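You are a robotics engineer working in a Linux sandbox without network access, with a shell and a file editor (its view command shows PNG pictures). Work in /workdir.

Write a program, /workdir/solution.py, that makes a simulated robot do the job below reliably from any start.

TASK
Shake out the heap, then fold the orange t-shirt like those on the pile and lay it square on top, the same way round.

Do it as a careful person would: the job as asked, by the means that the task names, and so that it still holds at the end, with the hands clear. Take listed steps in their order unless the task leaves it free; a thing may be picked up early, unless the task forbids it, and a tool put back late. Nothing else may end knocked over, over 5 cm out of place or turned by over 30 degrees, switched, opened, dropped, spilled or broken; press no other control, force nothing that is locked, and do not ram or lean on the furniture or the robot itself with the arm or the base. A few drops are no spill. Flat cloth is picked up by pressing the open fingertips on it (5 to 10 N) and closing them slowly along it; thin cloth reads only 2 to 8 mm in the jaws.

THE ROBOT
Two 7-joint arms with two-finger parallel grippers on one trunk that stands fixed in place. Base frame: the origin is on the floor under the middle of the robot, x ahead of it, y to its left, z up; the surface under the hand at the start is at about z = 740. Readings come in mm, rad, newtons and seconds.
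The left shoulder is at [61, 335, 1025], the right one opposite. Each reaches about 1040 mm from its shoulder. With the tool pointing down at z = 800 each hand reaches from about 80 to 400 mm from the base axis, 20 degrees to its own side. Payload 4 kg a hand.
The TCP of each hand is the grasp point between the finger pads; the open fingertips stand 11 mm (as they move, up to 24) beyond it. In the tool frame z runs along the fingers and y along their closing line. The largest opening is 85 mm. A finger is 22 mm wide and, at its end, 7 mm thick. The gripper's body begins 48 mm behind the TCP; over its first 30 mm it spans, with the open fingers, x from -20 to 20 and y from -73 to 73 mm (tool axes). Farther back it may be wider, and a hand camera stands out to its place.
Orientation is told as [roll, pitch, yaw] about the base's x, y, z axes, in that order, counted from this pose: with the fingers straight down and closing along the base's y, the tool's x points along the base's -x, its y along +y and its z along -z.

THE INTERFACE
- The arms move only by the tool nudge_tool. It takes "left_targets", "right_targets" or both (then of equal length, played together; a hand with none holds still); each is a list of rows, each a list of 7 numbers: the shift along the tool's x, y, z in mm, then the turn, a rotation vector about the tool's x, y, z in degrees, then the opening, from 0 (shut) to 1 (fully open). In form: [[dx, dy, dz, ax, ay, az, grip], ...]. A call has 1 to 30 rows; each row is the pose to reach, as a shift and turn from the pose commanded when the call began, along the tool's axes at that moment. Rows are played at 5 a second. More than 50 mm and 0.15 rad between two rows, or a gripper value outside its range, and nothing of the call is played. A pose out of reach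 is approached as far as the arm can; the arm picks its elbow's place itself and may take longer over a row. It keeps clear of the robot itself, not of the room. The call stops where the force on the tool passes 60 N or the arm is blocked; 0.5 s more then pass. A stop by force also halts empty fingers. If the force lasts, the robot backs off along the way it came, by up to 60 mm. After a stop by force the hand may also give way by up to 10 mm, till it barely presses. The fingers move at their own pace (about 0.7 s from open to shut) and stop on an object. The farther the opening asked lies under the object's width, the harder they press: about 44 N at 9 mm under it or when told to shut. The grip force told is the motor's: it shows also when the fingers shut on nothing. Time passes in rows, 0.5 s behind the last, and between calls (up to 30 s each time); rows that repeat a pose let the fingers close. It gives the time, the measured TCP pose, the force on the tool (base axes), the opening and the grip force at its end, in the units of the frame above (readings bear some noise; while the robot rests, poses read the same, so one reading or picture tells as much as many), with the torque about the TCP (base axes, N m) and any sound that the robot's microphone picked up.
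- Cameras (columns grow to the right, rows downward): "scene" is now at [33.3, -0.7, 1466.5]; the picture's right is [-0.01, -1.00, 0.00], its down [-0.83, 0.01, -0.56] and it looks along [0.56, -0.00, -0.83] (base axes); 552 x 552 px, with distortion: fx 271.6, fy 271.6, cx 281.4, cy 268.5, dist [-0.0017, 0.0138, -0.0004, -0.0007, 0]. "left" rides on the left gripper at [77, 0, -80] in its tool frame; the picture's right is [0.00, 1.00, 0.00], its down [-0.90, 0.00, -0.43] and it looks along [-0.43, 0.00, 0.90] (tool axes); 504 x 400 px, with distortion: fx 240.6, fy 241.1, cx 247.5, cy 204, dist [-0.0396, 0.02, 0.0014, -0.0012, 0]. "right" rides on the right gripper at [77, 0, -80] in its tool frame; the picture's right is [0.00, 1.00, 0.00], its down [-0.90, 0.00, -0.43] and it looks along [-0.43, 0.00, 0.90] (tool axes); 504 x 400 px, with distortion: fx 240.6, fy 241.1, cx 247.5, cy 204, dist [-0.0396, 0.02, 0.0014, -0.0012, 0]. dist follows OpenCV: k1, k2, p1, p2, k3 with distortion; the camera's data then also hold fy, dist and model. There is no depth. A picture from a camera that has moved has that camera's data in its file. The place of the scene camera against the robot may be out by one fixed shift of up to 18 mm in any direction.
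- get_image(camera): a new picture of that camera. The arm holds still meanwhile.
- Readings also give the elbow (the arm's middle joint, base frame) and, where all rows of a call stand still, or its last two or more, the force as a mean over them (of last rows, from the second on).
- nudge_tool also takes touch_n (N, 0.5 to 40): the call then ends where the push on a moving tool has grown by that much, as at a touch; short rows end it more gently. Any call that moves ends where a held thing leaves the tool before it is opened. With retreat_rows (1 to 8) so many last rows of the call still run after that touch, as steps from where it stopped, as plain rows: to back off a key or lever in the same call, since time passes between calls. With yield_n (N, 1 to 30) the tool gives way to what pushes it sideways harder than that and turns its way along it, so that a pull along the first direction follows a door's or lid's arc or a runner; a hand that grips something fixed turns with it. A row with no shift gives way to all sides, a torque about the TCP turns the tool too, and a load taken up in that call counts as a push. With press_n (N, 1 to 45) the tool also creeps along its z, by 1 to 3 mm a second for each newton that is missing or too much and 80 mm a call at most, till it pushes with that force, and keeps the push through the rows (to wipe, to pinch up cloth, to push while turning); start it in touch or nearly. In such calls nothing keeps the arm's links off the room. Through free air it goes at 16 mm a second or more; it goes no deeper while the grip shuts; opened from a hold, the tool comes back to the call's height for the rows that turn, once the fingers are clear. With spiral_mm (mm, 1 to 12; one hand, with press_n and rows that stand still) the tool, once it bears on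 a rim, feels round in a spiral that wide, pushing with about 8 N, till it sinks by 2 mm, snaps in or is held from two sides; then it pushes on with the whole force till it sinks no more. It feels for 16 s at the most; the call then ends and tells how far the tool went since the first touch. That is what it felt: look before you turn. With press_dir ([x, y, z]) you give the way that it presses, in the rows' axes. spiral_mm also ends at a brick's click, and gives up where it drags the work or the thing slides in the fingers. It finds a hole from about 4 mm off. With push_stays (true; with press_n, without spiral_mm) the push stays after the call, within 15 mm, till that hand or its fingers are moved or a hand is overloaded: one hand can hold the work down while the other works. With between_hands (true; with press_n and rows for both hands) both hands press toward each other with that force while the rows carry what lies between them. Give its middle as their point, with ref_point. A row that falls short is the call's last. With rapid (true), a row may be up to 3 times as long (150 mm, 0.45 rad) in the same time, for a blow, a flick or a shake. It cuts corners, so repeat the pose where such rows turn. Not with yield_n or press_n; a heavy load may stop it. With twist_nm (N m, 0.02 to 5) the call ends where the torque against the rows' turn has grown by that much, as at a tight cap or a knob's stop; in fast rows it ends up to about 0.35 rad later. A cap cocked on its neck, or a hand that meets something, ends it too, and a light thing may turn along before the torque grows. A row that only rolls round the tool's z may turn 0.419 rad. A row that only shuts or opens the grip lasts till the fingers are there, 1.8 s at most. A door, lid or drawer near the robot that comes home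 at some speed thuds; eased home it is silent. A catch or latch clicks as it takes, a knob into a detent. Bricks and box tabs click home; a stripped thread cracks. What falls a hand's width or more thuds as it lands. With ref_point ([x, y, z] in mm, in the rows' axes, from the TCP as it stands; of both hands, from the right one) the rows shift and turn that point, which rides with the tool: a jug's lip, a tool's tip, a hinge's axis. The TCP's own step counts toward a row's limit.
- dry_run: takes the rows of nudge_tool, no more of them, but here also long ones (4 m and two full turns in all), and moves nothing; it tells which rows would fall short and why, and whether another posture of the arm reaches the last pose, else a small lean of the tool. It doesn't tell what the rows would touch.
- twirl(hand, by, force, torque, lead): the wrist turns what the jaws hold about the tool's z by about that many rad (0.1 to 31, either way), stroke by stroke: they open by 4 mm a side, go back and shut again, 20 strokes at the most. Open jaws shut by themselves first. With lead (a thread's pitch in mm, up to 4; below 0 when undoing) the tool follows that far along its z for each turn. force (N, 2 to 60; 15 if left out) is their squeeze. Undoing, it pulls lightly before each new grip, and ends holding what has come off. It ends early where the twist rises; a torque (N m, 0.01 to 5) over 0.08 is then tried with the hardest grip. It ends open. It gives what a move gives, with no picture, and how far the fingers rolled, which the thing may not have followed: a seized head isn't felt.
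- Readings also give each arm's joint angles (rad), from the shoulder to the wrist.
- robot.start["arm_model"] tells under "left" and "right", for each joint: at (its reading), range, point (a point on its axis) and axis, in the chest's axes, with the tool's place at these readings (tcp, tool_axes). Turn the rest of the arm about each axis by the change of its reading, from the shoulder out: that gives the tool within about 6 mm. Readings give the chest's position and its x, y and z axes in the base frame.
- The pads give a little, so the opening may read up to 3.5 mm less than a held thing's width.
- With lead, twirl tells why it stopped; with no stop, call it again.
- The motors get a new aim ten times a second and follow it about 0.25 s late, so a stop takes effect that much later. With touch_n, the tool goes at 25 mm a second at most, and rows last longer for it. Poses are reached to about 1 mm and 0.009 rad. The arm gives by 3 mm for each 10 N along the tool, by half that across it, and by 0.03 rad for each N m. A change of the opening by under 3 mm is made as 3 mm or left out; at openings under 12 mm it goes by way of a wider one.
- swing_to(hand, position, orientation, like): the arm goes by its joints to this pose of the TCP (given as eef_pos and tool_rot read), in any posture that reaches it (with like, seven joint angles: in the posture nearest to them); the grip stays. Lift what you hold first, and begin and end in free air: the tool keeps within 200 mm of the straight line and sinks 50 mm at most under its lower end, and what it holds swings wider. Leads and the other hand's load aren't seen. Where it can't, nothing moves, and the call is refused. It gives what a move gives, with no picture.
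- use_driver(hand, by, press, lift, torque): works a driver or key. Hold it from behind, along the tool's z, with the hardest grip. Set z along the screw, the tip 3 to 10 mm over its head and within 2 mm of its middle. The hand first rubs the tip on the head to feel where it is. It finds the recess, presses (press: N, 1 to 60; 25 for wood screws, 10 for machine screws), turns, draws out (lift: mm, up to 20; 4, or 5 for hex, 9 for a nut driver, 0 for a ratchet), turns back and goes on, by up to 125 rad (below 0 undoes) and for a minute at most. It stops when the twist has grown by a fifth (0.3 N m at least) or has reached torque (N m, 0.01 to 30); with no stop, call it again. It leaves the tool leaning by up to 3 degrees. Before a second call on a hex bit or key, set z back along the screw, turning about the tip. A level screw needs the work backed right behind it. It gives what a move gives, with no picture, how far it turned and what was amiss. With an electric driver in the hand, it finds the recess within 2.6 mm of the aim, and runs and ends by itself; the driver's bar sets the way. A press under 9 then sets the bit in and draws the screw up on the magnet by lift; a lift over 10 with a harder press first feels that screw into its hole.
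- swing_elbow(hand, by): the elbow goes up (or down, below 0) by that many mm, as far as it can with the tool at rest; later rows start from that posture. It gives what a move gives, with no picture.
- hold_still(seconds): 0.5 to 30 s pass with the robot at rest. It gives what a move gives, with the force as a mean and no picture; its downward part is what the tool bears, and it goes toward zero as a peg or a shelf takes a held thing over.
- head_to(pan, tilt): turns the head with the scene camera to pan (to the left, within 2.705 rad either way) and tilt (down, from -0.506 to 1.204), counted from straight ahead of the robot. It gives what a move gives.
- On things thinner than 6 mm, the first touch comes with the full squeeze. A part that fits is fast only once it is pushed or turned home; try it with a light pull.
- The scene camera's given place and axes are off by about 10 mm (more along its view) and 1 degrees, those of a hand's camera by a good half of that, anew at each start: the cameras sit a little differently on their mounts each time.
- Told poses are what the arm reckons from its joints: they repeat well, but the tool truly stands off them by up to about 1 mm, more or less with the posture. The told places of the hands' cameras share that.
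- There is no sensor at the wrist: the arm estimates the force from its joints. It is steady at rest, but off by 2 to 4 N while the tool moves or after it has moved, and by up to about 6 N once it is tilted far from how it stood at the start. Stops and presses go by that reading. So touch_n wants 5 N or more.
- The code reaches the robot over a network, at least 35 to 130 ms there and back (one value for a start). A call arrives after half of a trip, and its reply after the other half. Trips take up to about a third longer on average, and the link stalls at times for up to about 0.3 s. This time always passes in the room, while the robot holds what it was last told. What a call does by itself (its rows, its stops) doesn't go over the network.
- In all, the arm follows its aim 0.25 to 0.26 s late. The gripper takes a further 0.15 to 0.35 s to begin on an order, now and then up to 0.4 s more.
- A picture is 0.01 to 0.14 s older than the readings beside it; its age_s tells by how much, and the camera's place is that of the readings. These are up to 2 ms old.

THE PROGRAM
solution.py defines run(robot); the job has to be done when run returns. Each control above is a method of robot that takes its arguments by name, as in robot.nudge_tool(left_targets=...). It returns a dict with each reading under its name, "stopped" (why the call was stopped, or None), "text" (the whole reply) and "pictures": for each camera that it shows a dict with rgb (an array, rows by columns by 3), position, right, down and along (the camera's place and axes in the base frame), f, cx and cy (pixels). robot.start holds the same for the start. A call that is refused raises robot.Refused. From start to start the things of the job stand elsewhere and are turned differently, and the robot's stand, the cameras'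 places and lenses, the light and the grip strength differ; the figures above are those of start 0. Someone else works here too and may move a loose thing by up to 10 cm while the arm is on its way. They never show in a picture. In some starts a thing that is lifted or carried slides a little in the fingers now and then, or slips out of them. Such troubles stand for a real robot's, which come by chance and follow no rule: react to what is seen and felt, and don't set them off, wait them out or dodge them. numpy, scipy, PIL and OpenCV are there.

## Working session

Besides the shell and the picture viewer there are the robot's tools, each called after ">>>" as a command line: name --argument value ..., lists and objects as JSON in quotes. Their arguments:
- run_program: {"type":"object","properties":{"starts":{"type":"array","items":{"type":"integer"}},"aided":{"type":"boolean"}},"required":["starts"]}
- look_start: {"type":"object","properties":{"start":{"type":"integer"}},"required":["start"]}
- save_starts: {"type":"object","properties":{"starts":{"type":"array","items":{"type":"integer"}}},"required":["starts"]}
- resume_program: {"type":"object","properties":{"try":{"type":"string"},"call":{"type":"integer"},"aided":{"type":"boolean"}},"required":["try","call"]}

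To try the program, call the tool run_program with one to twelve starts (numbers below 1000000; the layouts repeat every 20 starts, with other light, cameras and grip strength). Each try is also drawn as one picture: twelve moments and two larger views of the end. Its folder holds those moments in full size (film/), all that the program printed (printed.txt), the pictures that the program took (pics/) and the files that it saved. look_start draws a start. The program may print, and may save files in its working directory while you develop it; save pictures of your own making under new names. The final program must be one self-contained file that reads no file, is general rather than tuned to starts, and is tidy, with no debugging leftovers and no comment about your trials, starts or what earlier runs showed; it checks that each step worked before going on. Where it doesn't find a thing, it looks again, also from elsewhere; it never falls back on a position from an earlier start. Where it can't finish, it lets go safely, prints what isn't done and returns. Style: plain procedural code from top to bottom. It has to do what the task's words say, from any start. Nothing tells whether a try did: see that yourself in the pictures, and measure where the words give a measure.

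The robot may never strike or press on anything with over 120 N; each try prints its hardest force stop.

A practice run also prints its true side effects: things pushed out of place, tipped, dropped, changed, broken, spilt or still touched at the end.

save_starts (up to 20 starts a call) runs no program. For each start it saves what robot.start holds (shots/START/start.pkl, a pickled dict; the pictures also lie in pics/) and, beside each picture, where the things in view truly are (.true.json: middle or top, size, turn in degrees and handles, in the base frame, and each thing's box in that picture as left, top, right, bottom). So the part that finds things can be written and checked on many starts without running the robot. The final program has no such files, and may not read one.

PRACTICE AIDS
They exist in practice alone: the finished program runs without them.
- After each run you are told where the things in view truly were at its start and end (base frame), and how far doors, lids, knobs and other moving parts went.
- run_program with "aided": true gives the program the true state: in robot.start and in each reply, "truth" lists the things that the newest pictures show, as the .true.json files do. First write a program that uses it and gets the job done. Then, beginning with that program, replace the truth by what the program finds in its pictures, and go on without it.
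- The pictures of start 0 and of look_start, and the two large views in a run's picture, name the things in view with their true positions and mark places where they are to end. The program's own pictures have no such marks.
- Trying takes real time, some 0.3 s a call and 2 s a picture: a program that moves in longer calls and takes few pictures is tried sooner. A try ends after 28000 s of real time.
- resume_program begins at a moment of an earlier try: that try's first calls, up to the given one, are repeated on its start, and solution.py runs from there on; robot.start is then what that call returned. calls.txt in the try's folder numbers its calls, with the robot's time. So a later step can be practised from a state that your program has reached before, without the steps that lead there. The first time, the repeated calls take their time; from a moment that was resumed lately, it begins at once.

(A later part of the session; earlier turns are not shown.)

```bash
cd /workdir/w; wc -l a_head.py b_arm.py c_eye.py d_open.py e_fold.py keys.py v1.py dev.py; cat a_head.py b_arm.py
```

```text
   51 a_head.py
  216 b_arm.py
  269 c_eye.py
  203 d_open.py
  238 e_fold.py
    2 keys.py
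   24 v1.py
   81 dev.py
 1084 total
"""Shake out a heaped t-shirt, fold it like those on the pile and lay it on top of them.

Lengths are in mm and angles in degrees, in the robot's base frame. A hand's pose is the vector
[x, y, z, lean towards x, lean towards y, yaw, opening]; at yaw 0 the fingers close along y and
the hand's camera is on the far side. Cloth on the table is handled as an array of the xy points
that it covers.
"""
import cv2
import numpy as np
from scipy.ndimage import binary_fill_holes
from scipy.optimize import least_squares
from scipy.spatial.transform import Rotation

HANDS = LEFT, RIGHT = "left", "right"
CAMERAS = (LEFT, RIGHT, "scene")
SIDE = {LEFT: 1, RIGHT: -1}
OTHER = {LEFT: RIGHT, RIGHT: LEFT}
SHOULDER = {hand: np.array([61.0, 335.0 * SIDE[hand], 1025.0]) for hand in HANDS}
UPPER_ARM, FOREARM, HAND_LENGTH, JAW_TRAVEL = 421.0, 314.0, 310.0, 42.5
FINGERS_DOWN = np.diag([-1.0, 1.0, -1.0])
TABLE = 740.0
CELL, MAP_CORNER, MAP_SIZE = 2.0, np.array([120.0, -800.0]), (440, 730)
SHIRT_WIDTH, SHIRT_LENGTH = 470.0, 630.0
STATIONS = (90, 350, 540)  # shoulder, waist and hip, counted from the collar

state = {}


class Trouble(Exception):
    """A step did not work."""


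class Missed(Trouble):
    """A pinch caught no cloth."""


def unit(vector):
    vector = np.asarray(vector, float)
    return vector / max(np.linalg.norm(vector), 1e-9)


def heading(angle):
    return np.array([np.cos(np.radians(angle)), np.sin(np.radians(angle))])


def bearing(vector):
    return np.degrees(np.arctan2(vector[1], vector[0]))


def wrap(angle, period=360):
    return (angle + period / 2) % period - period / 2

# ---------------------------------------------------------------- arms

def tool_axes(pose):
    lean = Rotation.from_rotvec([pose[4], -pose[3], 0], degrees=True)
    return (lean * Rotation.from_euler("z", pose[5] + 180, degrees=True)).as_matrix() @ FINGERS_DOWN


def measured(hand):
    """The pose that the arm reports, without the opening."""
    reading = state["reading"]
    axes = Rotation.from_euler("xyz", reading[hand + "_tool_rot"]).as_matrix() @ FINGERS_DOWN
    lean = np.degrees(np.arccos(np.clip(-axes[2, 2], -1, 1))) * unit(axes[:2, 2])
    upright = Rotation.from_rotvec([-lean[1], lean[0], 0], degrees=True).as_matrix() @ axes
    if hand in state["pose"]:
        about = state["pose"][hand][5]
    else:
        about = -SIDE[hand] * (35 + np.degrees(reading[hand + "_joint angles"][6]))
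    return np.array([*reading[hand + "_eef_pos"], *lean, about + wrap(bearing(upright[:, 0]) - about)])


def azimuth(hand, point):
    return bearing(np.asarray(point[:2]) - SHOULDER[hand][:2])


def lean_range(hand, point):
    """The least and the most that the tool may lean away from its shoulder at a point."""
    leans = np.arange(-40.0, 100.0)
    out = np.linalg.norm(point[:2] - SHOULDER[hand][:2]) - HAND_LENGTH * np.sin(np.radians(leans))
    up = point[2] - SHOULDER[hand][2] + HAND_LENGTH * np.cos(np.radians(leans))
    span = np.hypot(out, up)
    at_wrist = np.arccos(np.clip((span ** 2 + FOREARM ** 2 - UPPER_ARM ** 2) / (2 * span * FOREARM), -1, 1))
    wrist_bend = np.degrees(np.arctan2(up, out) - at_wrist) + 90 - leans
    excess = np.max([span - 705, 262 - span, 5 * (wrist_bend - 106), 0 * span], axis=0)
    good = leans[excess <= excess.min()]
    return good[0], good[-1]


def within_reach(hand, pose):
    """The pose with its lean changed as little as the arm's reach demands."""
    outward = heading(azimuth(hand, pose))
    lean = pose[3:5] @ outward
    pose = pose.copy()
    pose[3:5] += (np.clip(lean, *lean_range(hand, pose[:3])) - lean) * outward
    return pose


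def pose_at(hand, point, yaw=None, grip=None, lean=(0, 0)):
    """A reachable pose at a point; yaw and opening stay as they are unless given."""
    now = state["pose"][hand]
    pose = np.array([*point, *lean, now[5] if yaw is None else yaw, now[6] if grip is None else grip], float)
    return within_reach(hand, pose)


def shifted(hand, by=(0, 0, 0), grip=None):
    now = state["pose"][hand]
    return pose_at(hand, now[:3] + by, grip=grip, lean=now[3:5])


def tip_offset(pose):
    """From the TCP to where the fingers would touch a level surface."""
    axes = tool_axes(pose)
    beyond = 24.5 - 13.5 * pose[6] ** 2.2
    edge = -np.clip(axes[2, 0] * 3, -1, 1) * 11 * axes[:, 0]
    return beyond * axes[:, 2] + edge - [0, 0, abs(axes[2, 1]) * (JAW_TRAVEL * pose[6] + 5)]


def tips(hand):
    return state["pose"][hand][:3] + tip_offset(state["pose"][hand])


def tips_at(hand, point, yaw=None, grip=None, lean=(0, 0)):
    """A reachable pose that has the fingertips, not the TCP, at a point."""
    pose = pose_at(hand, point, yaw, grip, lean)
    pose[:3] -= tip_offset(pose)
    return pose


def span():
    return np.linalg.norm(tips(LEFT) - tips(RIGHT))


def abreast(stops, apart, angle=0):
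    """Ways that keep the hands side by side while the point between them visits the stops."""
    return {hand: [tips_at(hand, np.add(stop, [*(SIDE[hand] * apart / 2 * heading(angle + 90)), 0]), angle) for stop in stops]
            for hand in HANDS}


def joined(*ways):
    return {hand: [pose for way in ways for pose in way[hand]] for hand in ways[0]}


def send(rows, **options):
    """Play rows of poses (hand -> list) and return why the arms stopped early, if they did."""
    stopped = None
    for first in range(0, len(next(iter(rows.values()))), 30):
        targets = {}
        for hand, poses in rows.items():
            start = state["pose"][hand]
            back = tool_axes(start).T
            targets[hand + "_targets"] = [
                np.r_[back @ (pose[:3] - start[:3]), Rotation.from_matrix(back @ tool_axes(pose)).as_rotvec(degrees=True),
                      np.clip(pose[6], 0, 1)].tolist() for pose in poses[first:first + 30]]
        reading = state["reading"] = state["robot"].nudge_tool(**targets, **options)
        stopped = reading["stopped"] or ("out of reach" if "out of reach" in reading["text"] else None)
        for hand, poses in rows.items():
            known = 6 if stopped else 3
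            state["pose"][hand] = np.r_[measured(hand)[:known], poses[first:first + 30][-1][known:]]
        state["held"] = [hand for hand in state["held"] if reading[hand + "_opening"] > 0.7]
        if stopped:
            break
    return stopped


def play(ways, speed, rest=0, **options):
    """Move the hands together through their waypoints (hand -> pose or list of poses)."""
    ways = {hand: np.vstack([state["pose"][hand], way]) for hand, way in ways.items()}
    step = speed / 5
    turn = 7.5 if step <= 48 else 14
    rows = {hand: [] for hand in ways}
    for leg in range(len(next(iter(ways.values()))) - 1):
        fine, effort = {}, 0
        for hand, way in ways.items():
            line = np.linspace(way[leg], way[leg + 1], 21)
            fine[hand] = np.array([line[0]] + [within_reach(hand, pose) for pose in line[1:-1]] + [line[-1]])
            change = np.diff(fine[hand], axis=0)
            rotation = np.linalg.norm(change[:, 3:5], axis=1) + np.abs(change[:, 5])
            effort = np.maximum(effort, np.maximum(np.linalg.norm(change[:, :3], axis=1) / step, rotation / turn))
        clock = np.r_[0, np.cumsum(effort + 1e-6)]
        ticks = np.linspace(0, clock[-1], int(np.ceil(clock[-1])) + 1)[1:]
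        for hand in ways:
            rows[hand] += list(np.array([np.interp(ticks, clock, column) for column in fine[hand].T]).T)
    if step > 48:
        options["rapid"] = True
    return send({hand: poses + poses[-1:] * rest for hand, poses in rows.items()}, **options)


def move(ways, speed=500, rest=0):
    """Like play, but the hands must arrive and still hold what they held."""
    held = list(state["held"])
    stopped = play(ways, speed, rest)
    if stopped == "out of reach":
        goals = {hand: np.atleast_2d(way)[-1] for hand, way in ways.items()}
        play(goals, speed, rest)
        if all(np.linalg.norm(goal[:3] - state["pose"][hand][:3]) < 30 for hand, goal in goals.items()):
            stopped = None
    if state["held"] != held:
        raise Trouble("the shirt slipped out of the fingers")
    if stopped:
        raise Trouble(f"an arm was stopped: {stopped}")


def swing(hand, pose):
    """Go to a pose by the joints, into the posture with the elbow up."""
    direction = np.radians(azimuth(hand, pose))
    like = [-SIDE[hand] * direction, 0.3, 0, 1.5, 0, 1.3, -SIDE[hand] * (np.radians(pose[5]) - direction)]
    orientation = Rotation.from_matrix(tool_axes(pose) @ FINGERS_DOWN).as_euler("xyz")
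    state["reading"] = state["robot"].swing_to(hand=hand, position=pose[:3].tolist(), orientation=orientation.tolist(),
                                               like=[float(angle) for angle in like])
    state["pose"][hand] = pose
    state["pose"][hand] = np.r_[measured(hand), state["reading"][hand + "_opening"] / (2 * JAW_TRAVEL)]


def unwind(hand):
    """Bring an empty arm back into its working posture if its elbow has wandered."""
    if abs(state["reading"][hand + "_joint angles"][2]) > 0.55:
        try:
            swing(hand, state["pose"][hand])
        except state["robot"].Refused:
            print(f"The {hand} arm keeps its posture.")


def pinch_pose(hand, point, yaw, width, lean=0):
    """Open fingertips at a point, both equally low: the tool leans only across their closing line."""
    choices = sorted(((other, turn) for other in range(-60, 61, 2) for turn in range(-30, 31, 10)),
                     key=lambda choice: abs(choice[0] - lean) + 0.6 * abs(choice[1]))
    poses = (tips_at(hand, point, yaw + turn, width, other * heading(yaw + turn)) for other, turn in choices)
    return next((pose for pose in poses if abs(pose[3:5] @ heading(pose[5] + 90)) < 0.3), tips_at(hand, point, yaw, width))


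def rub(anchors, opening):
    """Press the fingertips down and change their opening. The finger that an anchor points to stays put."""
    rows = {}
    for hand, anchor in anchors.items():
        start = state["pose"][hand]
        closing, change = heading(start[5] + 90), opening - start[6]
        travel = np.r_[np.copysign(JAW_TRAVEL, closing @ anchor) * -change * closing, 0, 0, 0, 0, change]
        rows[hand] = [start + share * travel for share in (0, 0, 0, 0, 0, 0.25, 0.5, 0.75, 1, 1)]
    down = unit(sum(-tool_axes(state["pose"][hand])[2] for hand in anchors))
    send(rows, press_n=7, press_dir=down.tolist())


def pinch(poses, anchors):
    """Come down on the cloth and gather it between the fingertips."""
    move({hand: [within_reach(hand, pose + [0, 0, height, 0, 0, 0, 0]) for height in (85, 40, 14)] + [pose]
          for hand, pose in poses.items()})
    rub(anchors, 0)
    state["held"] += [hand for hand in poses if 0.7 < state["reading"][hand + "_opening"]]
    if not set(poses) <= set(state["held"]):
        raise Missed("a pinch caught no cloth")


def unpinch(anchors, opening):
    """Open the fingers on the cloth, which draws the pleat between them flat again."""
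    state["held"] = []
    rub(anchors, opening)


def inwards():
    """For each hand, the level direction towards the other."""
    return {hand: unit((tips(OTHER[hand]) - tips(hand))[:2]) for hand in HANDS}


def let_go(hands, opening=0.5):
    state["held"] = [hand for hand in state["held"] if hand not in hands]
    send({hand: [np.r_[state["pose"][hand][:6], opening]] for hand in hands})
```

```bash
cd /workdir/w; cat e_fold.py
```

```text
# ---------------------------------------------------------------- folding

def lying():
    """The points of the shirt as it lies on the table."""
    return cloth_on_table(survey(), level=TABLE + 8, agreement=0.9)[0]


def attempt(step, points, *details):
    """Do a step that begins with a pinch. After a miss, look again and pinch deeper."""
    for deeper in (0, 7, 14):
        try:
            return step(points, deeper, *details)
        except Missed:
            let_go(HANDS)
            points = lying()
    raise Trouble("the cloth could not be pinched")


def take_edge(poses, anchors, detours):
    """Pinch, coming from above by way of points that lie to the side by the detours."""
    move({hand: pose + [*detours.get(hand, (0, 0)), 170, 0, 0, 0, 0] for hand, pose in poses.items()})
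    pinch(poses, anchors)


def carry_over(ends, heights, leans, yaws={}):
    """Carry the pinched cloth through an arc to where the fingertips are to end."""
    ways = {}
    for hand, end in ends.items():
        start, lean, yaw = tips(hand), state["pose"][hand][3:5], state["pose"][hand][5]
        ways[hand] = [tips_at(hand, start + (end - start) * (1 - np.cos(np.pi * share)) / 2 + [0, 0, heights[hand] * np.sin(np.pi * share)],
                              yaw + (yaws.get(hand, yaw) - yaw) * share,
                              lean=lean + (leans.get(hand, lean) - lean) * share) for share in (0.2, 0.4, 0.6, 0.8, 1)]
    move(ways, 210)


def draw_in(direction, spare):
    """Draw the held flap on until the head camera shows that its fold has nothing to spare for either hand."""
    for _ in range(3):
        left_over = spare(points_of(covered([picture("scene")], orange, TABLE + 14)))
        dev(f"spare {left_over}")
        if max(left_over.values()) < 4:
            return
        move({hand: shifted(hand, [*(np.clip(1.8 * more, 0, 45) * direction), 0]) for hand, more in left_over.items()}, 120, rest=1)


def drop_flap(hands, direction, sweep=15):
    let_go(hands, 0.3)
    move({hand: [shifted(hand, [*(sweep * direction), height]) for height in (10, 90)] for hand in hands}, 240)


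def fold_line(points, hand):
    """Where a hand's side of the shirt is to fold. The strip narrows towards the hem, which is to lie hidden."""
    width = state["pile"][3] + WIDER
    if hand == LEFT:
        neck, angle = middle_line(points)
        return placed_on(neck, angle, 0, width / 2), angle - TAPER
    shoulder, angle = left_edge(points)
    return placed_on(shoulder, angle, 0, -width), angle + 2 * TAPER


def fold_side(points, deeper, far):
    """Turn one side of the shirt over. The far hand takes the hem, the other the sleeve."""
    near, side = OTHER[far], SIDE[far]
    SLEEVE, BITE, END_LEAN, SWEEP = VARIANT[far]
    line = origin, angle = fold_line(points, far)
    outward = side * heading(angle + 90)
    along, across = local(points, origin, angle) * [[1], [side]]
    hip = along[abs(across - 50) < 15].max() - 38

    def on_edge(place, inset):
        return placed_on(origin, angle, place, side * (across[abs(along - place) < 8].max() - inset - deeper))

    move({far: pose_at(far, [430, side * 480, 1200], 0)})
    take_edge({near: pinch_pose(near, [*on_edge(SLEEVE, BITE - 21), TABLE + 16], angle + side * 10, 0.5)}, {near: -outward}, {})
    move({near: tips_at(near, tips(near) + [*(-6 * outward), 22], lean=28 * outward)})
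    dev("sleeve " + near)
    take_edge({far: pinch_pose(far, [*on_edge(hip, 15), TABLE + 10], angle, 0.5, 28)}, {far: -outward}, {})
    ends, heights = {}, {}
    for hand, pull, allowance, height in ((far, 4, 18, 18), (near, -4, 40, 32)):
        place, reach = local(tips(hand)[:2], origin, angle) * [1, side]
        ends[hand] = np.r_[placed_on(origin, angle, place + pull, side * (allowance - reach)), TABLE + height]
        heights[hand] = 0.75 * reach
    carry_over(ends, heights, {near: END_LEAN * outward}, {near: angle})

    def spare(seen):
        trend = np.polyfit(STATIONS, beyond(seen, *line, side), 1)
        dev(f"held edge {beyond(seen, *line, side)}")
        return {near: np.polyval(trend, SLEEVE), far: np.polyval(trend, hip)}

    draw_in(-outward, spare)
    dev("sleeve " + near)
    drop_flap(HANDS, -outward, SWEEP)
    return line


def tuck_sleeve(points, deeper, hand, line):
    """Turn in the end of a sleeve that sticks out of a side fold; tells whether there was one."""
    outward = SIDE[hand] * heading(line[1] + 90)
    along, across = local(points, *line) * [[1], [SIDE[hand]]]
    overhang = across[along < 330].max() - beyond(points, *line, SIDE[hand])[:2].mean()
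    if overhang < 22:
        return False
    spot = extremity(points[along < 330], outward) - deeper * outward
    take_edge({hand: pinch_pose(hand, [*spot, TABLE + 14], line[1], 0.36)}, {hand: -outward}, {})
    carry_over({hand: np.r_[spot - (2 * overhang + 60) * outward, TABLE + 45]}, {hand: 50}, {})
    drop_flap([hand], -outward)
    return True


def fold_across(points, deeper):
    """Turn the hem over onto the back, so that the packet is as long as the pile."""
    middle, angle, length, width = rectangle(points, 0)
    along, across = local(points, middle, angle)
    crease = state["pile"][2] + 6 - length / 2
    poses = {}
    for hand, side in SIDE.items():
        hem = along[abs(across - side * (width / 2 - 45)) < 15].max() - 22 - deeper
        edge = (side * across[abs(along - hem) < 8]).max() - 24
        poses[hand] = pinch_pose(hand, [*placed_on(middle, angle, hem, side * edge), TABLE + 16], angle, 0.5)
    take_edge(poses, {hand: -SIDE[hand] * heading(angle + 90) for hand in HANDS}, {})
    reaches = {hand: local(tips(hand)[:2], middle, angle)[0] - crease for hand in HANDS}
    carry_over({hand: np.r_[placed_on(tips(hand)[:2], angle, 85 - 2 * reach, SIDE[hand]), TABLE + 35] for hand, reach in reaches.items()},
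               {hand: 0.66 * reach for hand, reach in reaches.items()}, {hand: (0, -8 * side) for hand, side in SIDE.items()})

    def spare(seen):
        along, across = local(seen, middle, angle)
        return dict.fromkeys(HANDS, along[abs(across) < 90].max(initial=crease) - crease)

    draw_in(-heading(angle), spare)
    drop_flap(HANDS, -heading(angle))


def fold_up(points):
    """Fold the flat shirt into a packet of the pile's size, checking each fold; returns its points."""
    for hand in HANDS:
        line = attempt(fold_side, points, hand)
        points = lying()
        if attempt(tuck_sleeve, points, hand, line):
            points = lying()
        dev(f"edge {hand} {beyond(points, *line, SIDE[hand])}")
        if abs(beyond(points, *line, SIDE[hand])).max() > STRAIGHT:
            raise Trouble("a side fold is crooked")
    attempt(fold_across, points)
    points = lying()
    if abs(np.subtract(rectangle(points, 0)[2:], state["pile"][2:])).max() > STRAIGHT:
        raise Trouble("the packet is not the size of the pile")
    return points


# ---------------------------------------------------------------- stacking

def take_crease(points, deeper):
    """Pinch the packet near both ends of its crease; returns where the fingers hold it, its direction and length."""
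    middle, angle, length, width = rectangle(points, 0)
    along, across = local(points, middle, angle)
    poses = {}
    for hand, side in SIDE.items():
        y = side * (width / 2 - 36)
        spot = placed_on(middle, angle, along[abs(across - y) < 12].max() - CREASE_BITE + 25 - deeper, y)
        lean = -8 * heading(angle) + CREASE_LEAN[hand] * heading(angle + 90)
        poses[hand] = tips_at(hand, [*spot, TABLE + 12], angle - side * 90, 0.6, lean)
    take_edge(poses, dict.fromkeys(HANDS, -heading(angle)), {hand: (0, 30 * side) for hand, side in SIDE.items()})
    _, right, left = slices(points, middle, angle, -130, -60)
    return {hand: local(tips(hand)[:2], middle, angle) for hand in HANDS}, angle, length, np.median(left - right)


def stack(points):
    """Lift the packet by its crease and lay it on the pile, collar first, which turns its front up."""
    state["pile"] = middle, angle, _, _ = rectangle(cloth_on_table(look_at_pile(), teal, state["pile top"])[0], state["pile"][1])
    grips, turned, length, width = attempt(take_crease, points)
    drops = {hand: length / 2 + grips[hand][0] for hand in HANDS}
    move({hand: [shifted(hand, [*(-back * heading(turned)), up]) for back, up in
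                 ((0, 50), (30, 190), (60, drops[hand] + state["pile top"] - TABLE + 55))] for hand in HANDS}, 240, rest=2)
    dev("strip hangs")

    def laying(hand, skew):
        stops = [(length / 2 + 5, skew, drops[hand] + 45), (length / 2 - 15, skew, drops[hand] - 15),
                 (60 - grips[hand][0], skew / 8, 65), (12 - grips[hand][0], 0, 32), (-grips[hand][0], 0, 22)]
        return [tips_at(hand, [*placed_on(middle, angle, along - 4, grips[hand][1] + SIDE[hand] + aside + 3), state["pile top"] + height],
                        angle - SIDE[hand] * 90, lean=(0, -58 if hand == LEFT else -18)) for along, aside, height in stops]

    skew = 0
    for last in (False, False, True):
        move({hand: laying(hand, skew)[0] for hand in HANDS}, 220, rest=5)
        dev("over pile")
        move({hand: laying(hand, skew)[1:] for hand in HANDS}, 160)
        along, across = local(points_of(covered([picture("scene")], orange, state["pile top"] + 13)), middle, angle)
        edge = [across[(abs(along - station) < 6) & (across < 200)].max(initial=0) for station in range(60, 131, 14)]
        short = width / 2 - 3 - np.median(edge)
        dev(f"laid skew {skew:.0f} edge {np.round(edge)} width {width:.0f} short {short:.0f}")
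        if last or not 6 < abs(short) < 50:
            break
        move({hand: laying(hand, skew)[-2:0:-1] for hand in HANDS}, 200)
        skew += 1.2 * short
    let_go(HANDS, 0.3)
    back = -30 * heading(angle)
    move({hand: [shifted(hand, [*back, 2]), shifted(hand, [*back, 45]), shifted(hand, (70, 0, 110))] for hand in HANDS}, 150)


def faults():
    """What is wrong with the shirt on the pile."""
    middle, angle, length, width = state["pile"]
    points, printed = cloth_on_table(look_at_pile(), level=state["pile top"] + 20)
    along, across = local(points, middle, angle)
    overhang = np.array([along.max(), -along.min(), across.max(), -across.min()]) - np.repeat([length, width], 2) / 2
    dev(f"overhang {overhang} fill {len(points) * CELL ** 2 / (np.ptp(along) * np.ptp(across)):.2f} printed {printed}")
    found = []
    if not printed:
        found.append("its front is not on top")
    if abs(overhang).max() > 25 or max(abs(overhang[:2].sum()), abs(overhang[2:].sum())) > 25:
        found.append("it does not match the edges of the pile")
    return found


def step_back():
    """Put down whatever the hands hold and raise them."""
    if state["held"]:
        play({hand: [tips_at(hand, [520, state["lane"] + SIDE[hand] * 120, height]) for height in (max(tips(hand)[2], 1150), TABLE + 100)]
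              for hand in state["held"]}, 250)
    let_go(HANDS)
    play({hand: shifted(hand, (0, 0, max(0, 1050 - state["pose"][hand][2]))) for hand in HANDS}, 240)


def run(robot):
    wake_up(robot)
    for _ in range(ROUNDS):
        try:
            stack(fold_up(open_out()))
            amiss = faults()
        except Trouble as trouble:
            amiss = [str(trouble)]
        if not amiss:
            print("The shirt is folded and lies on the pile.")
            return
        print("Not done:", "; ".join(amiss))
    step_back()
```

```bash
cd /workdir/w; cat keys.py v1.py dev.py mk
```

```text
KEYS = {(449, 102): 0, (441, 132): 1, (436, 145): 2, (452, 84): 3, (408, 213): 4, (446, 112): 5, (430, 162): 6, (432, 156): 7, (506, 199): 8, (444, 118): 9, (448, 102): 10, (447, 110): 11, (438, 140): 12, (426, 174): 13, (434, 152): 14, (453, 84): 15, (437, 144): 16, (427, 168): 17, (428, 166): 18, (440, 134): 19}

TRACED = "wake_up calibrate look_at_pile survey shake take_heap take_end take_lowest hold_up take_apex lay_towards take_hem lay_sideways lay_away fold_line fold_side draw_in tuck_sleeve fold_across take_crease stack faults pinch unpinch let_go find_hem lies_flat rectangle cloth_on_table step_back"
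TIME_CAP, ROUNDS, STRAIGHT = 330, 1, 60
LAY, TAPER, WIDER = (215, 22, 350, 875), 1.7, 22
def dev(what):
    log("  DEV", what)
    for c in {"strip hangs": ["scene"], "over pile": ["scene"], "sleeve left": ["left"], "sleeve right": ["right"]}.get(what, []):
        picture(c)
    if what.startswith("overhang"):
        print(what)
        c = state["pile"][0]
        move({LEFT: pose_at(LEFT, [c[0], c[1] + 380, 930], -90, 0, (0, -60)), RIGHT: pose_at(RIGHT, [c[0] - 60, c[1], 1150], 0, 0, (12, 0))})
        for c in CAMERAS: picture(c)
def vary(robot):
    global VARIANT, CREASE_LEAN, CREASE_BITE
    k = KEYS.get(tuple(np.round(robot.start["left_eef_pos"][:2]).astype(int)), -1)
    n = {1: 0, 2: 1, 3: 2, 4: 3, 5: 4, 6: 5, 7: 6, 10: 7, 11: 8, 12: 9, 15: 10, 17: 11}.get(k, 0)
    VARIANT = {}
    for i, hand in enumerate(HANDS):
        m = (n + 5 * i) % 16 if n < 11 else 3 * i
        VARIANT[hand] = ((135, 175)[m % 2], (24, 38)[m // 2 % 2], (28, 50)[m // 4 % 2], (12, 35)[(m // 8 + m) % 2])
    CREASE_LEAN = ({LEFT: -45, RIGHT: -12}, {LEFT: -22, RIGHT: 0})[n // 3 % 2]
    CREASE_BITE = (40, 30)[n % 2]
    print("variant", k, VARIANT, CREASE_LEAN, CREASE_BITE); log("variant", k, VARIANT, CREASE_LEAN, CREASE_BITE)

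# ---------------------------------------------------------------- DEV
import time, json, sys, traceback
np.set_printoptions(precision=1, suppress=True, linewidth=200, threshold=24)
LOG = open("log.txt", "w")
STACK = []
def log(*a):
    print(*a, file=LOG, flush=True)
class TimeUp(BaseException):
    pass

class Spy:
    def __init__(self, robot):
        self.r = robot; self.start = robot.start; self.Refused = robot.Refused; self.n = 0; self.t0 = time.time(); self.t = 0
    def __getattr__(self, name):
        def call(**kw):
            if self.t > TIME_CAP and name != "get_image":
                raise TimeUp
            r = getattr(self.r, name)(**kw)
            self.n += 1; self.t = r.get("time_s") or self.t
            who = STACK[::-1][:2]
            s = f"#{self.n} [{self.t}|{time.time()-self.t0:.0f}] {'<'.join(who)}"
            if name == "get_image":
                s += " shot " + kw["camera"]
                p = r["pictures"][kw["camera"]]
                cv2.imwrite(f"c{self.n:03d}_{kw['camera']}.png", p["rgb"][..., ::-1])
                json.dump({k: (np.asarray(v).tolist()) for k, v in p.items() if k != "rgb"} | {"who": STACK, "t": self.t, "tips": {h: tips(h).tolist() for h in HANDS}, "opening": {h: state["reading"][h + "_opening"] for h in HANDS}, "truth": r.get("truth"), "mount": {c: state["mount"][c].tolist() for c in CAMERAS}}, open(f"c{self.n:03d}_{kw['camera']}.json", "w"))
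                for t in r.get("truth") or []:
                    state.setdefault("truth", {})[t["name"]] = t
                    if "orange" in t["name"] and "own_corners" in t:
                        s += f" own {np.array(t['own_corners'], int).tolist()} neck {t['neck']} open {t['lies_open']} top {t['top_z']}"
            elif "left_eef_pos" in r:
                state["reading"] = r
                for h in HANDS:
                    if name != "nudge_tool" or h + "_targets" in kw:
                        s += f" |{h[0]} {measured(h).round().astype(int).tolist()} F{np.round(r[h+'_contact_force']).astype(int).tolist()} o{r[h+'_opening']} g{r[h+'_grasp_force']:.0f}"
                if name == "nudge_tool": s += f" rows {len(kw.get('left_targets') or kw.get('right_targets'))}"
                else: s += " " + name
                s += " J" + " ".join(str(np.round(r[h + "_joint angles"][:3], 1).tolist()).replace(" ", "") for h in HANDS)
                if r["right_elbow"][1] < -520: s += f" ELBOW {r['right_elbow']}"
                extra = [l[:190] for l in r["text"].split("\n") if not l.startswith(("left_", "right_", "chest", "head", "time", "left j", "right j", "truth", "stops so", "hardest"))]
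                if extra: s += f"\n      !! {extra} J {r['left_joint angles']} {r['right_joint angles']}"
            log(s)
            return r
        return call

def brief(v):
    if isinstance(v, np.ndarray) and v.size > 24: return f"<{len(v)} pts {v.min(0)}..{v.max(0)}>"
    if isinstance(v, dict): return "{" + ", ".join(f"{k}: {brief(x)}" for k, x in v.items()) + "}" if "rgb" not in v else "view"
    if isinstance(v, (tuple, list)): return "(" + ", ".join(brief(x) for x in v) + ")"
    if isinstance(v, (float, np.floating)): return f"{v:.1f}"
    return str(v)

def traced(f):
    def g(*a, **k):
        STACK.append(f.__name__)
        try:
            if f.__name__ in ARGS: log(f"  > {f.__name__}{brief(a)}")
            r = f(*a, **k)
            if r is not None and f.__name__ not in ("survey", "look_at_pile"): log(f"  < {f.__name__} = {brief(r)}" + (f" span {span():.0f}" if f.__name__ == "hold_up" else ""))
            return r
        except Trouble as e:
            if not getattr(e, "seen", 0): e.seen = 1; log(f"  TROUBLE in {f.__name__}: {e}")
            raise
        finally:
            STACK.pop()
    return g
ARGS = "take_apex lay_towards fold_side take_hem take_lowest pinch".split()
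for _n in TRACED.split():
    globals()[_n] = traced(globals()[_n])

_run = run
def run(robot):
    vary(robot)
    try:
        _run(Spy(robot))
    except TimeUp:
        print("TIME CAP")
    except Exception:
        traceback.print_exc(file=LOG); print(traceback.format_exc()[-600:])
    log("mount", state["mount"], "pile", brief(state.get("pile")), state.get("pile top"), "truth", state.get("truth", {}).get("folded teal t-shirt"))
#!/bin/bash
cd /workdir/w; cat "$@" > ../solution.py; python3 -m py_compile ../solution.py && date
```

```bash
cd /workdir/w; cat c_eye.py
```

```text
# ---------------------------------------------------------------- cameras

def labelled(view, camera):
    return dict(view, camera=camera, opening=state["reading"].get(camera + "_opening", 0))


def picture(camera):
    return labelled(state["robot"].get_image(camera=camera)["pictures"][camera], camera)


def placed(view, fix=None):
    """Place and axes of a view's camera, corrected for the way it sits on its mount."""
    fix = state["mount"][view["camera"]] if fix is None else fix
    axes = np.array([view["right"], view["down"], view["along"]], float)
    return view["position"] + fix[:3] @ axes, Rotation.from_rotvec(fix[3:], degrees=True).as_matrix() @ axes


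def sampled(view, image, points):
    """What an image from a view shows at a grid of points in space."""
    origin, axes = placed(view)
    local = ((points - origin) @ axes.T).astype(np.float32)
    x, y = np.moveaxis(local[..., :2] / np.maximum(local[..., 2:], 1e-3), -1, 0).clip(-1.7, 1.7)
    k1, k2, p1, p2, k3 = map(float, view["dist"])
    r2 = x * x + y * y
    scale = 1 + r2 * (k1 + r2 * (k2 + r2 * k3))
    columns = view["f"] * (x * scale + 2 * p1 * x * y + p2 * (r2 + 2 * x * x)) + view["cx"]
    rows = view["fy"] * (y * scale + 2 * p2 * x * y + p1 * (r2 + 2 * y * y)) + view["cy"]
    return cv2.remap(image, np.float32(columns), np.float32(rows), cv2.INTER_LINEAR)


def map_xy(cells):
    """Table coordinates of (column, row) cells of the map."""
    return MAP_CORNER + CELL * np.asarray(cells, float)


def from_above(view, image, level):
    """An image from a view as a map of the table at a level: columns run along x, rows along y."""
    cells = np.stack(np.meshgrid(np.arange(MAP_SIZE[0]), np.arange(MAP_SIZE[1])), -1)
    return sampled(view, image, np.dstack([map_xy(cells), np.full(cells.shape[:2], level)]))


def unhidden(view):
    """The part of a picture that the camera's own gripper cannot hide."""
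    free = np.ones(view["rgb"].shape[:2], np.uint8)
    if view["camera"] in HANDS:
        half = 0.12 + 0.0046 * view["opening"]
        outline = np.array([[-half, 0.06], [half, 0.06], [half + 0.1, 0.28], [half + 0.24, 0.28], [1.2, 0.72], [1.2, 1.2]])
        outline = np.vstack([outline, outline[:1:-1] * [-1, 1]])
        cv2.fillPoly(free, [np.int32(outline * view["f"] + [view["cx"], view["cy"]])], 0)
    return free


def orange(view):
    return cv2.inRange(cv2.cvtColor(view["rgb"], cv2.COLOR_RGB2HSV), (2, 125, 30), (13, 255, 255)) // 255


def teal(view):
    return cv2.inRange(cv2.cvtColor(view["rgb"], cv2.COLOR_RGB2HSV), (68, 70, 32), (100, 255, 255)) // 255


def largest_patch(mask):
    """The largest patch of a mask with its holes filled, and how many cells the holes had."""
    count, labels, stats, _ = cv2.connectedComponentsWithStats(cv2.morphologyEx(mask, cv2.MORPH_OPEN, np.ones((3, 3))))
    if count < 2 or stats[1:, cv2.CC_STAT_AREA].max() < 300:
        raise Trouble("the cloth is not in view")
    patch = labels == 1 + stats[1:, cv2.CC_STAT_AREA].argmax()
    filled = binary_fill_holes(patch)
    return filled, cv2.morphologyEx(np.uint8(filled & ~patch), cv2.MORPH_OPEN, np.ones((4, 4))).sum()


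def covered(views, colour, level, agreement=0.5):
    """The map cells that have a colour in more than a share of the views."""
    seen = votes = 0
    for view in views:
        weight = np.float32(unhidden(view)) * (3 if view["camera"] in HANDS else 1)
        seen = seen + from_above(view, weight, level)
        votes = votes + from_above(view, weight * colour(view), level)
    return cv2.morphologyEx(np.uint8(votes > agreement * seen + 1e-3), cv2.MORPH_OPEN, np.ones((3, 3)))


def points_of(cells):
    return map_xy(np.argwhere(cells)[:, ::-1])


def cloth_on_table(views, colour=orange, level=TABLE + 4, agreement=0.5):
    """The points that a cloth covers, and whether its print shows."""
    patch, holes = largest_patch(covered(views, colour, level, agreement))
    return points_of(patch), holes * CELL ** 2 > 3000


def cloth_in_air(x, top):
    """The shirt as it hangs at x: the y and the depth below a height of its points, and whether its print shows."""
    view = picture("scene")
    ys, depths = np.meshgrid(np.arange(-600, 600, CELL), np.arange(-60, top - TABLE + 60, CELL))
    mask = sampled(view, orange(view), np.dstack([np.full(ys.shape, x), ys, top - depths]))
    patch, _ = largest_patch(mask)
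    chest = (abs(ys) < 110) & (depths > 50) & (depths < depths[patch].max() - 100)
    return np.c_[ys[patch], depths[patch]], (chest & (mask == 0)).sum() * CELL ** 2 > 2500


def landmarks(views):
    """Spots on and near the table that several views show, as rays in each camera's own axes."""
    level, half, search = TABLE + 30, 11, 22
    maps, usable = [], []
    for view in views:
        maps.append(cv2.GaussianBlur(from_above(view, cv2.cvtColor(view["rgb"], cv2.COLOR_RGB2GRAY), level), (0, 0), 1.2))
        still = unhidden(view) & (1 - cv2.dilate(orange(view), np.ones((5, 5))))
        usable.append(cv2.erode(from_above(view, still, level), np.ones((2 * half + 1,) * 2), borderValue=0))
        usable[-1][:, int((750 - MAP_CORNER[0]) / CELL):] = 0
    padded = [np.pad(image, half + search) for image in maps]
    tracks = []
    for first in [index for index, view in enumerate(views) if view["camera"] in HANDS]:
        corners = cv2.goodFeaturesToTrack(maps[first], 40, 0.02, 12, mask=usable[first], blockSize=11)
        for column, row in [] if corners is None else np.int32(corners[:, 0]):
            patch = padded[first][row + search:, column + search:][:2 * half + 1, :2 * half + 1]
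            track = np.zeros((len(views), 3))
            for index, view in enumerate(views):
                window = padded[index][row:, column:][:2 * (half + search) + 1, :2 * (half + search) + 1]
                score = cv2.matchTemplate(window, patch, cv2.TM_CCOEFF_NORMED)
                _, best, _, (x, y) = cv2.minMaxLoc(score)
                cell = np.array([column + x - search, row + y - search])
                if best < 0.88 or min(x, y) == 0 or max(x, y) == 2 * search or (cell < 0).any() or (cell >= MAP_SIZE).any():
                    continue
                peak = [(line[0] - line[2]) / (2 * (line[0] + line[2]) - 4 * line[1] - 1e-9)
                        for line in (score[y, x - 1:x + 2], score[y - 1:y + 2, x])]
                if usable[index][cell[1], cell[0]] and cv2.circle(score, (x, y), 7, 0, -1).max() < best - 0.06:
                    origin, axes = placed(view)
                    track[index] = axes @ unit(np.r_[map_xy(cell + peak), level] - origin)
            if track.any(axis=1).sum() >= 3:
                tracks.append(track)
    return np.reshape(tracks, (-1, len(views), 3))


def meeting_points(views, tracks, mount):
    """Where the rays of each landmark meet, and by how much each of them misses that point."""
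    origins, axes = map(np.array, zip(*[placed(view, mount[view["camera"]]) for view in views]))
    rays = np.einsum("tvi,vij->tvj", tracks, axes)
    across = tracks.any(axis=2)[..., None, None] * np.eye(3) - rays[..., None] * rays[..., None, :]
    points = np.linalg.solve(across.sum(axis=1), np.einsum("tvij,vj->ti", across, origins)[..., None])[..., 0]
    return points, np.einsum("tvij,tvj->tvi", across, points[:, None] - origins)


def calibrate(views):
    """Find how the cameras sit on their mounts, so that all views agree; returns the landmarks."""
    spread = np.array([[3.5] * 3 + [0.35] * 3] * 2 + [[9] * 3 + [0.6] * 3])

    def mount(scaled):
        return dict(zip(CAMERAS, scaled.reshape(3, 6) * spread))

    def misfit(scaled):
        return np.r_[meeting_points(views, tracks, mount(scaled))[1].ravel(), 1.5 * scaled]

    tracks, guess = landmarks(views), np.zeros(18)
    for limit in (35, 8, 4, 2.5):
        points, misses = meeting_points(views, tracks, mount(guess))
        tracks = tracks[(np.linalg.norm(misses, axis=2) < limit).all(axis=1) & (abs(points[:, 2] - TABLE - 40) < 80)]
        guess = least_squares(misfit, guess, loss="soft_l1", max_nfev=12).x
    state["mount"] = mount(guess)
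    return meeting_points(views, tracks, state["mount"])[0]


# ---------------------------------------------------------------- shapes

def local(points, origin, angle):
    """Coordinates along and to the left of a line."""
    return ((points - origin) @ np.array([heading(angle), heading(angle + 90)]).T).T


def placed_on(origin, angle, along, across):
    return origin + along * heading(angle) + across * heading(angle + 90)


def slices(points, origin, angle, start, stop):
    """Cuts across a line, every 20 mm: their places along it and their right and left ends."""
    along, across = local(points, origin, angle)
    cuts = [(place, across[abs(along - place) < 4]) for place in np.arange(start, stop, 20)]
    cuts = [(place, cut.min(), cut.max()) for place, cut in cuts if len(cut)]
    if len(cuts) < 3:
        raise Trouble("the cloth is too short")
    return np.array(cuts).T


def fitted(origin, angle, along, across):
    """The straight line through points that are given against another line."""
    slope, offset = np.polyfit(along, across, 1)
    return placed_on(origin, angle, 0, offset), angle + np.degrees(np.arctan(slope))


def rectangle(points, angle):
    """Middle, direction, length and width of a cloth with straight sides that lies about along an angle."""
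    middle = points.mean(axis=0)
    for _ in range(3):
        along, _ = local(points, middle, angle)
        places, right, left = slices(points, middle, angle, along.min() + 70, along.max() - 60)
        middle, angle = fitted(middle, angle, places, (right + left) / 2)
    along, _ = local(points, middle, angle)
    return placed_on(middle, angle, (along.min() + along.max()) / 2, 0), angle, np.ptp(along), np.median(left - right)


def extremity(points, direction):
    """A spot just inside the cloth where it reaches farthest in a direction."""
    tip = points[np.argmax(points @ direction)]
    return points[np.linalg.norm(points - tip, axis=1) < 32].mean(axis=0)


def find_hem(points):
    """The direction in which the cloth ends in a square edge as wide as the shirt, and that edge's corners."""
    sparse, depth = points[::7], 160
    best, found = 0.87, None
    for angle in range(-180, 180, 2):
        along, across = local(sparse, 0, angle)
        band = across[along > along.max() - depth]
        fill = len(band) * 7 * CELL ** 2 / (depth * np.ptp(band) + 1)
        if abs(np.ptp(band) - SHIRT_WIDTH + 10) < 50 and fill > best:
            best, found = fill, angle
    if found is None:
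        return None
    along, across = local(points, 0, found)
    band = along > along.max() - depth
    return found, [points[band][np.argmax((along + side * across)[band])] for side in (1, -1)]


def lies_flat(points, hem):
    """Whether the shirt lies spread out with its hem at the far side."""
    angle, corners = hem
    if abs(angle) > 15:
        return False
    origin = np.mean(corners, axis=0)
    places, right, left = slices(points, origin, angle, -320, -50)
    along, across = local(points, *fitted(origin, angle, places, (right + left) / 2))
    shoulders = [along[abs(across - side * 135) < 10].min() for side in (1, -1)]
    return min(left - right) > SHIRT_WIDTH - 35 and np.ptp(along) > SHIRT_LENGTH - 30 and max(shoulders) < along.min() + 60


def collar_offset(points, origin, angle, most):
    """How far the collar, at the cloth's rear end, lies left of a line: the outline is mirrored about it."""
    along, across = local(points, origin, angle)
    places, reach = np.arange(-140, 141, 2), np.arange(2, 112, 4)
    outline = [along[abs(across - place) < 3].min(initial=along.min() + 60) for place in places]

    def lopsided(offset):
        gap = np.interp(offset + reach, places, outline) - np.interp(offset - reach, places, outline)
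        return abs(gap - reach * (gap @ reach) / (reach @ reach)).mean()

    return min(range(-most, most + 1, 2), key=lopsided)


def middle_line(points):
    """The line from the collar of the flat shirt down the middle of its back."""
    origin = np.array([points[:, 0].min(), 0])
    places, right, left = slices(points, origin, 0, 300, 600)
    origin, angle = fitted(origin, 0, places, (right + left) / 2)
    neck = placed_on(origin, angle, local(points, origin, angle)[0].min(), collar_offset(points, origin, angle, 14))
    return neck, bearing(placed_on(origin, angle, 450, 0) - neck)


def beyond(points, origin, angle, side):
    """How far a side of the shirt lies outside a line from its shoulder, at each of the stations."""
    along, across = local(points, origin, angle) * [[1], [side]]
    return np.array([np.median([across[(abs(along - station - step) < 4) & (across < 130)].max(initial=-130)
                                for step in range(-30, 31, 15)]) for station in STATIONS])


def left_edge(points):
    """The line of the shirt's folded left side, from the level of its collar."""
    origin = points[points[:, 0].argmin()] + [0, 140]
    return fitted(origin, 0, STATIONS, beyond(points, origin, 0, 1))
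```

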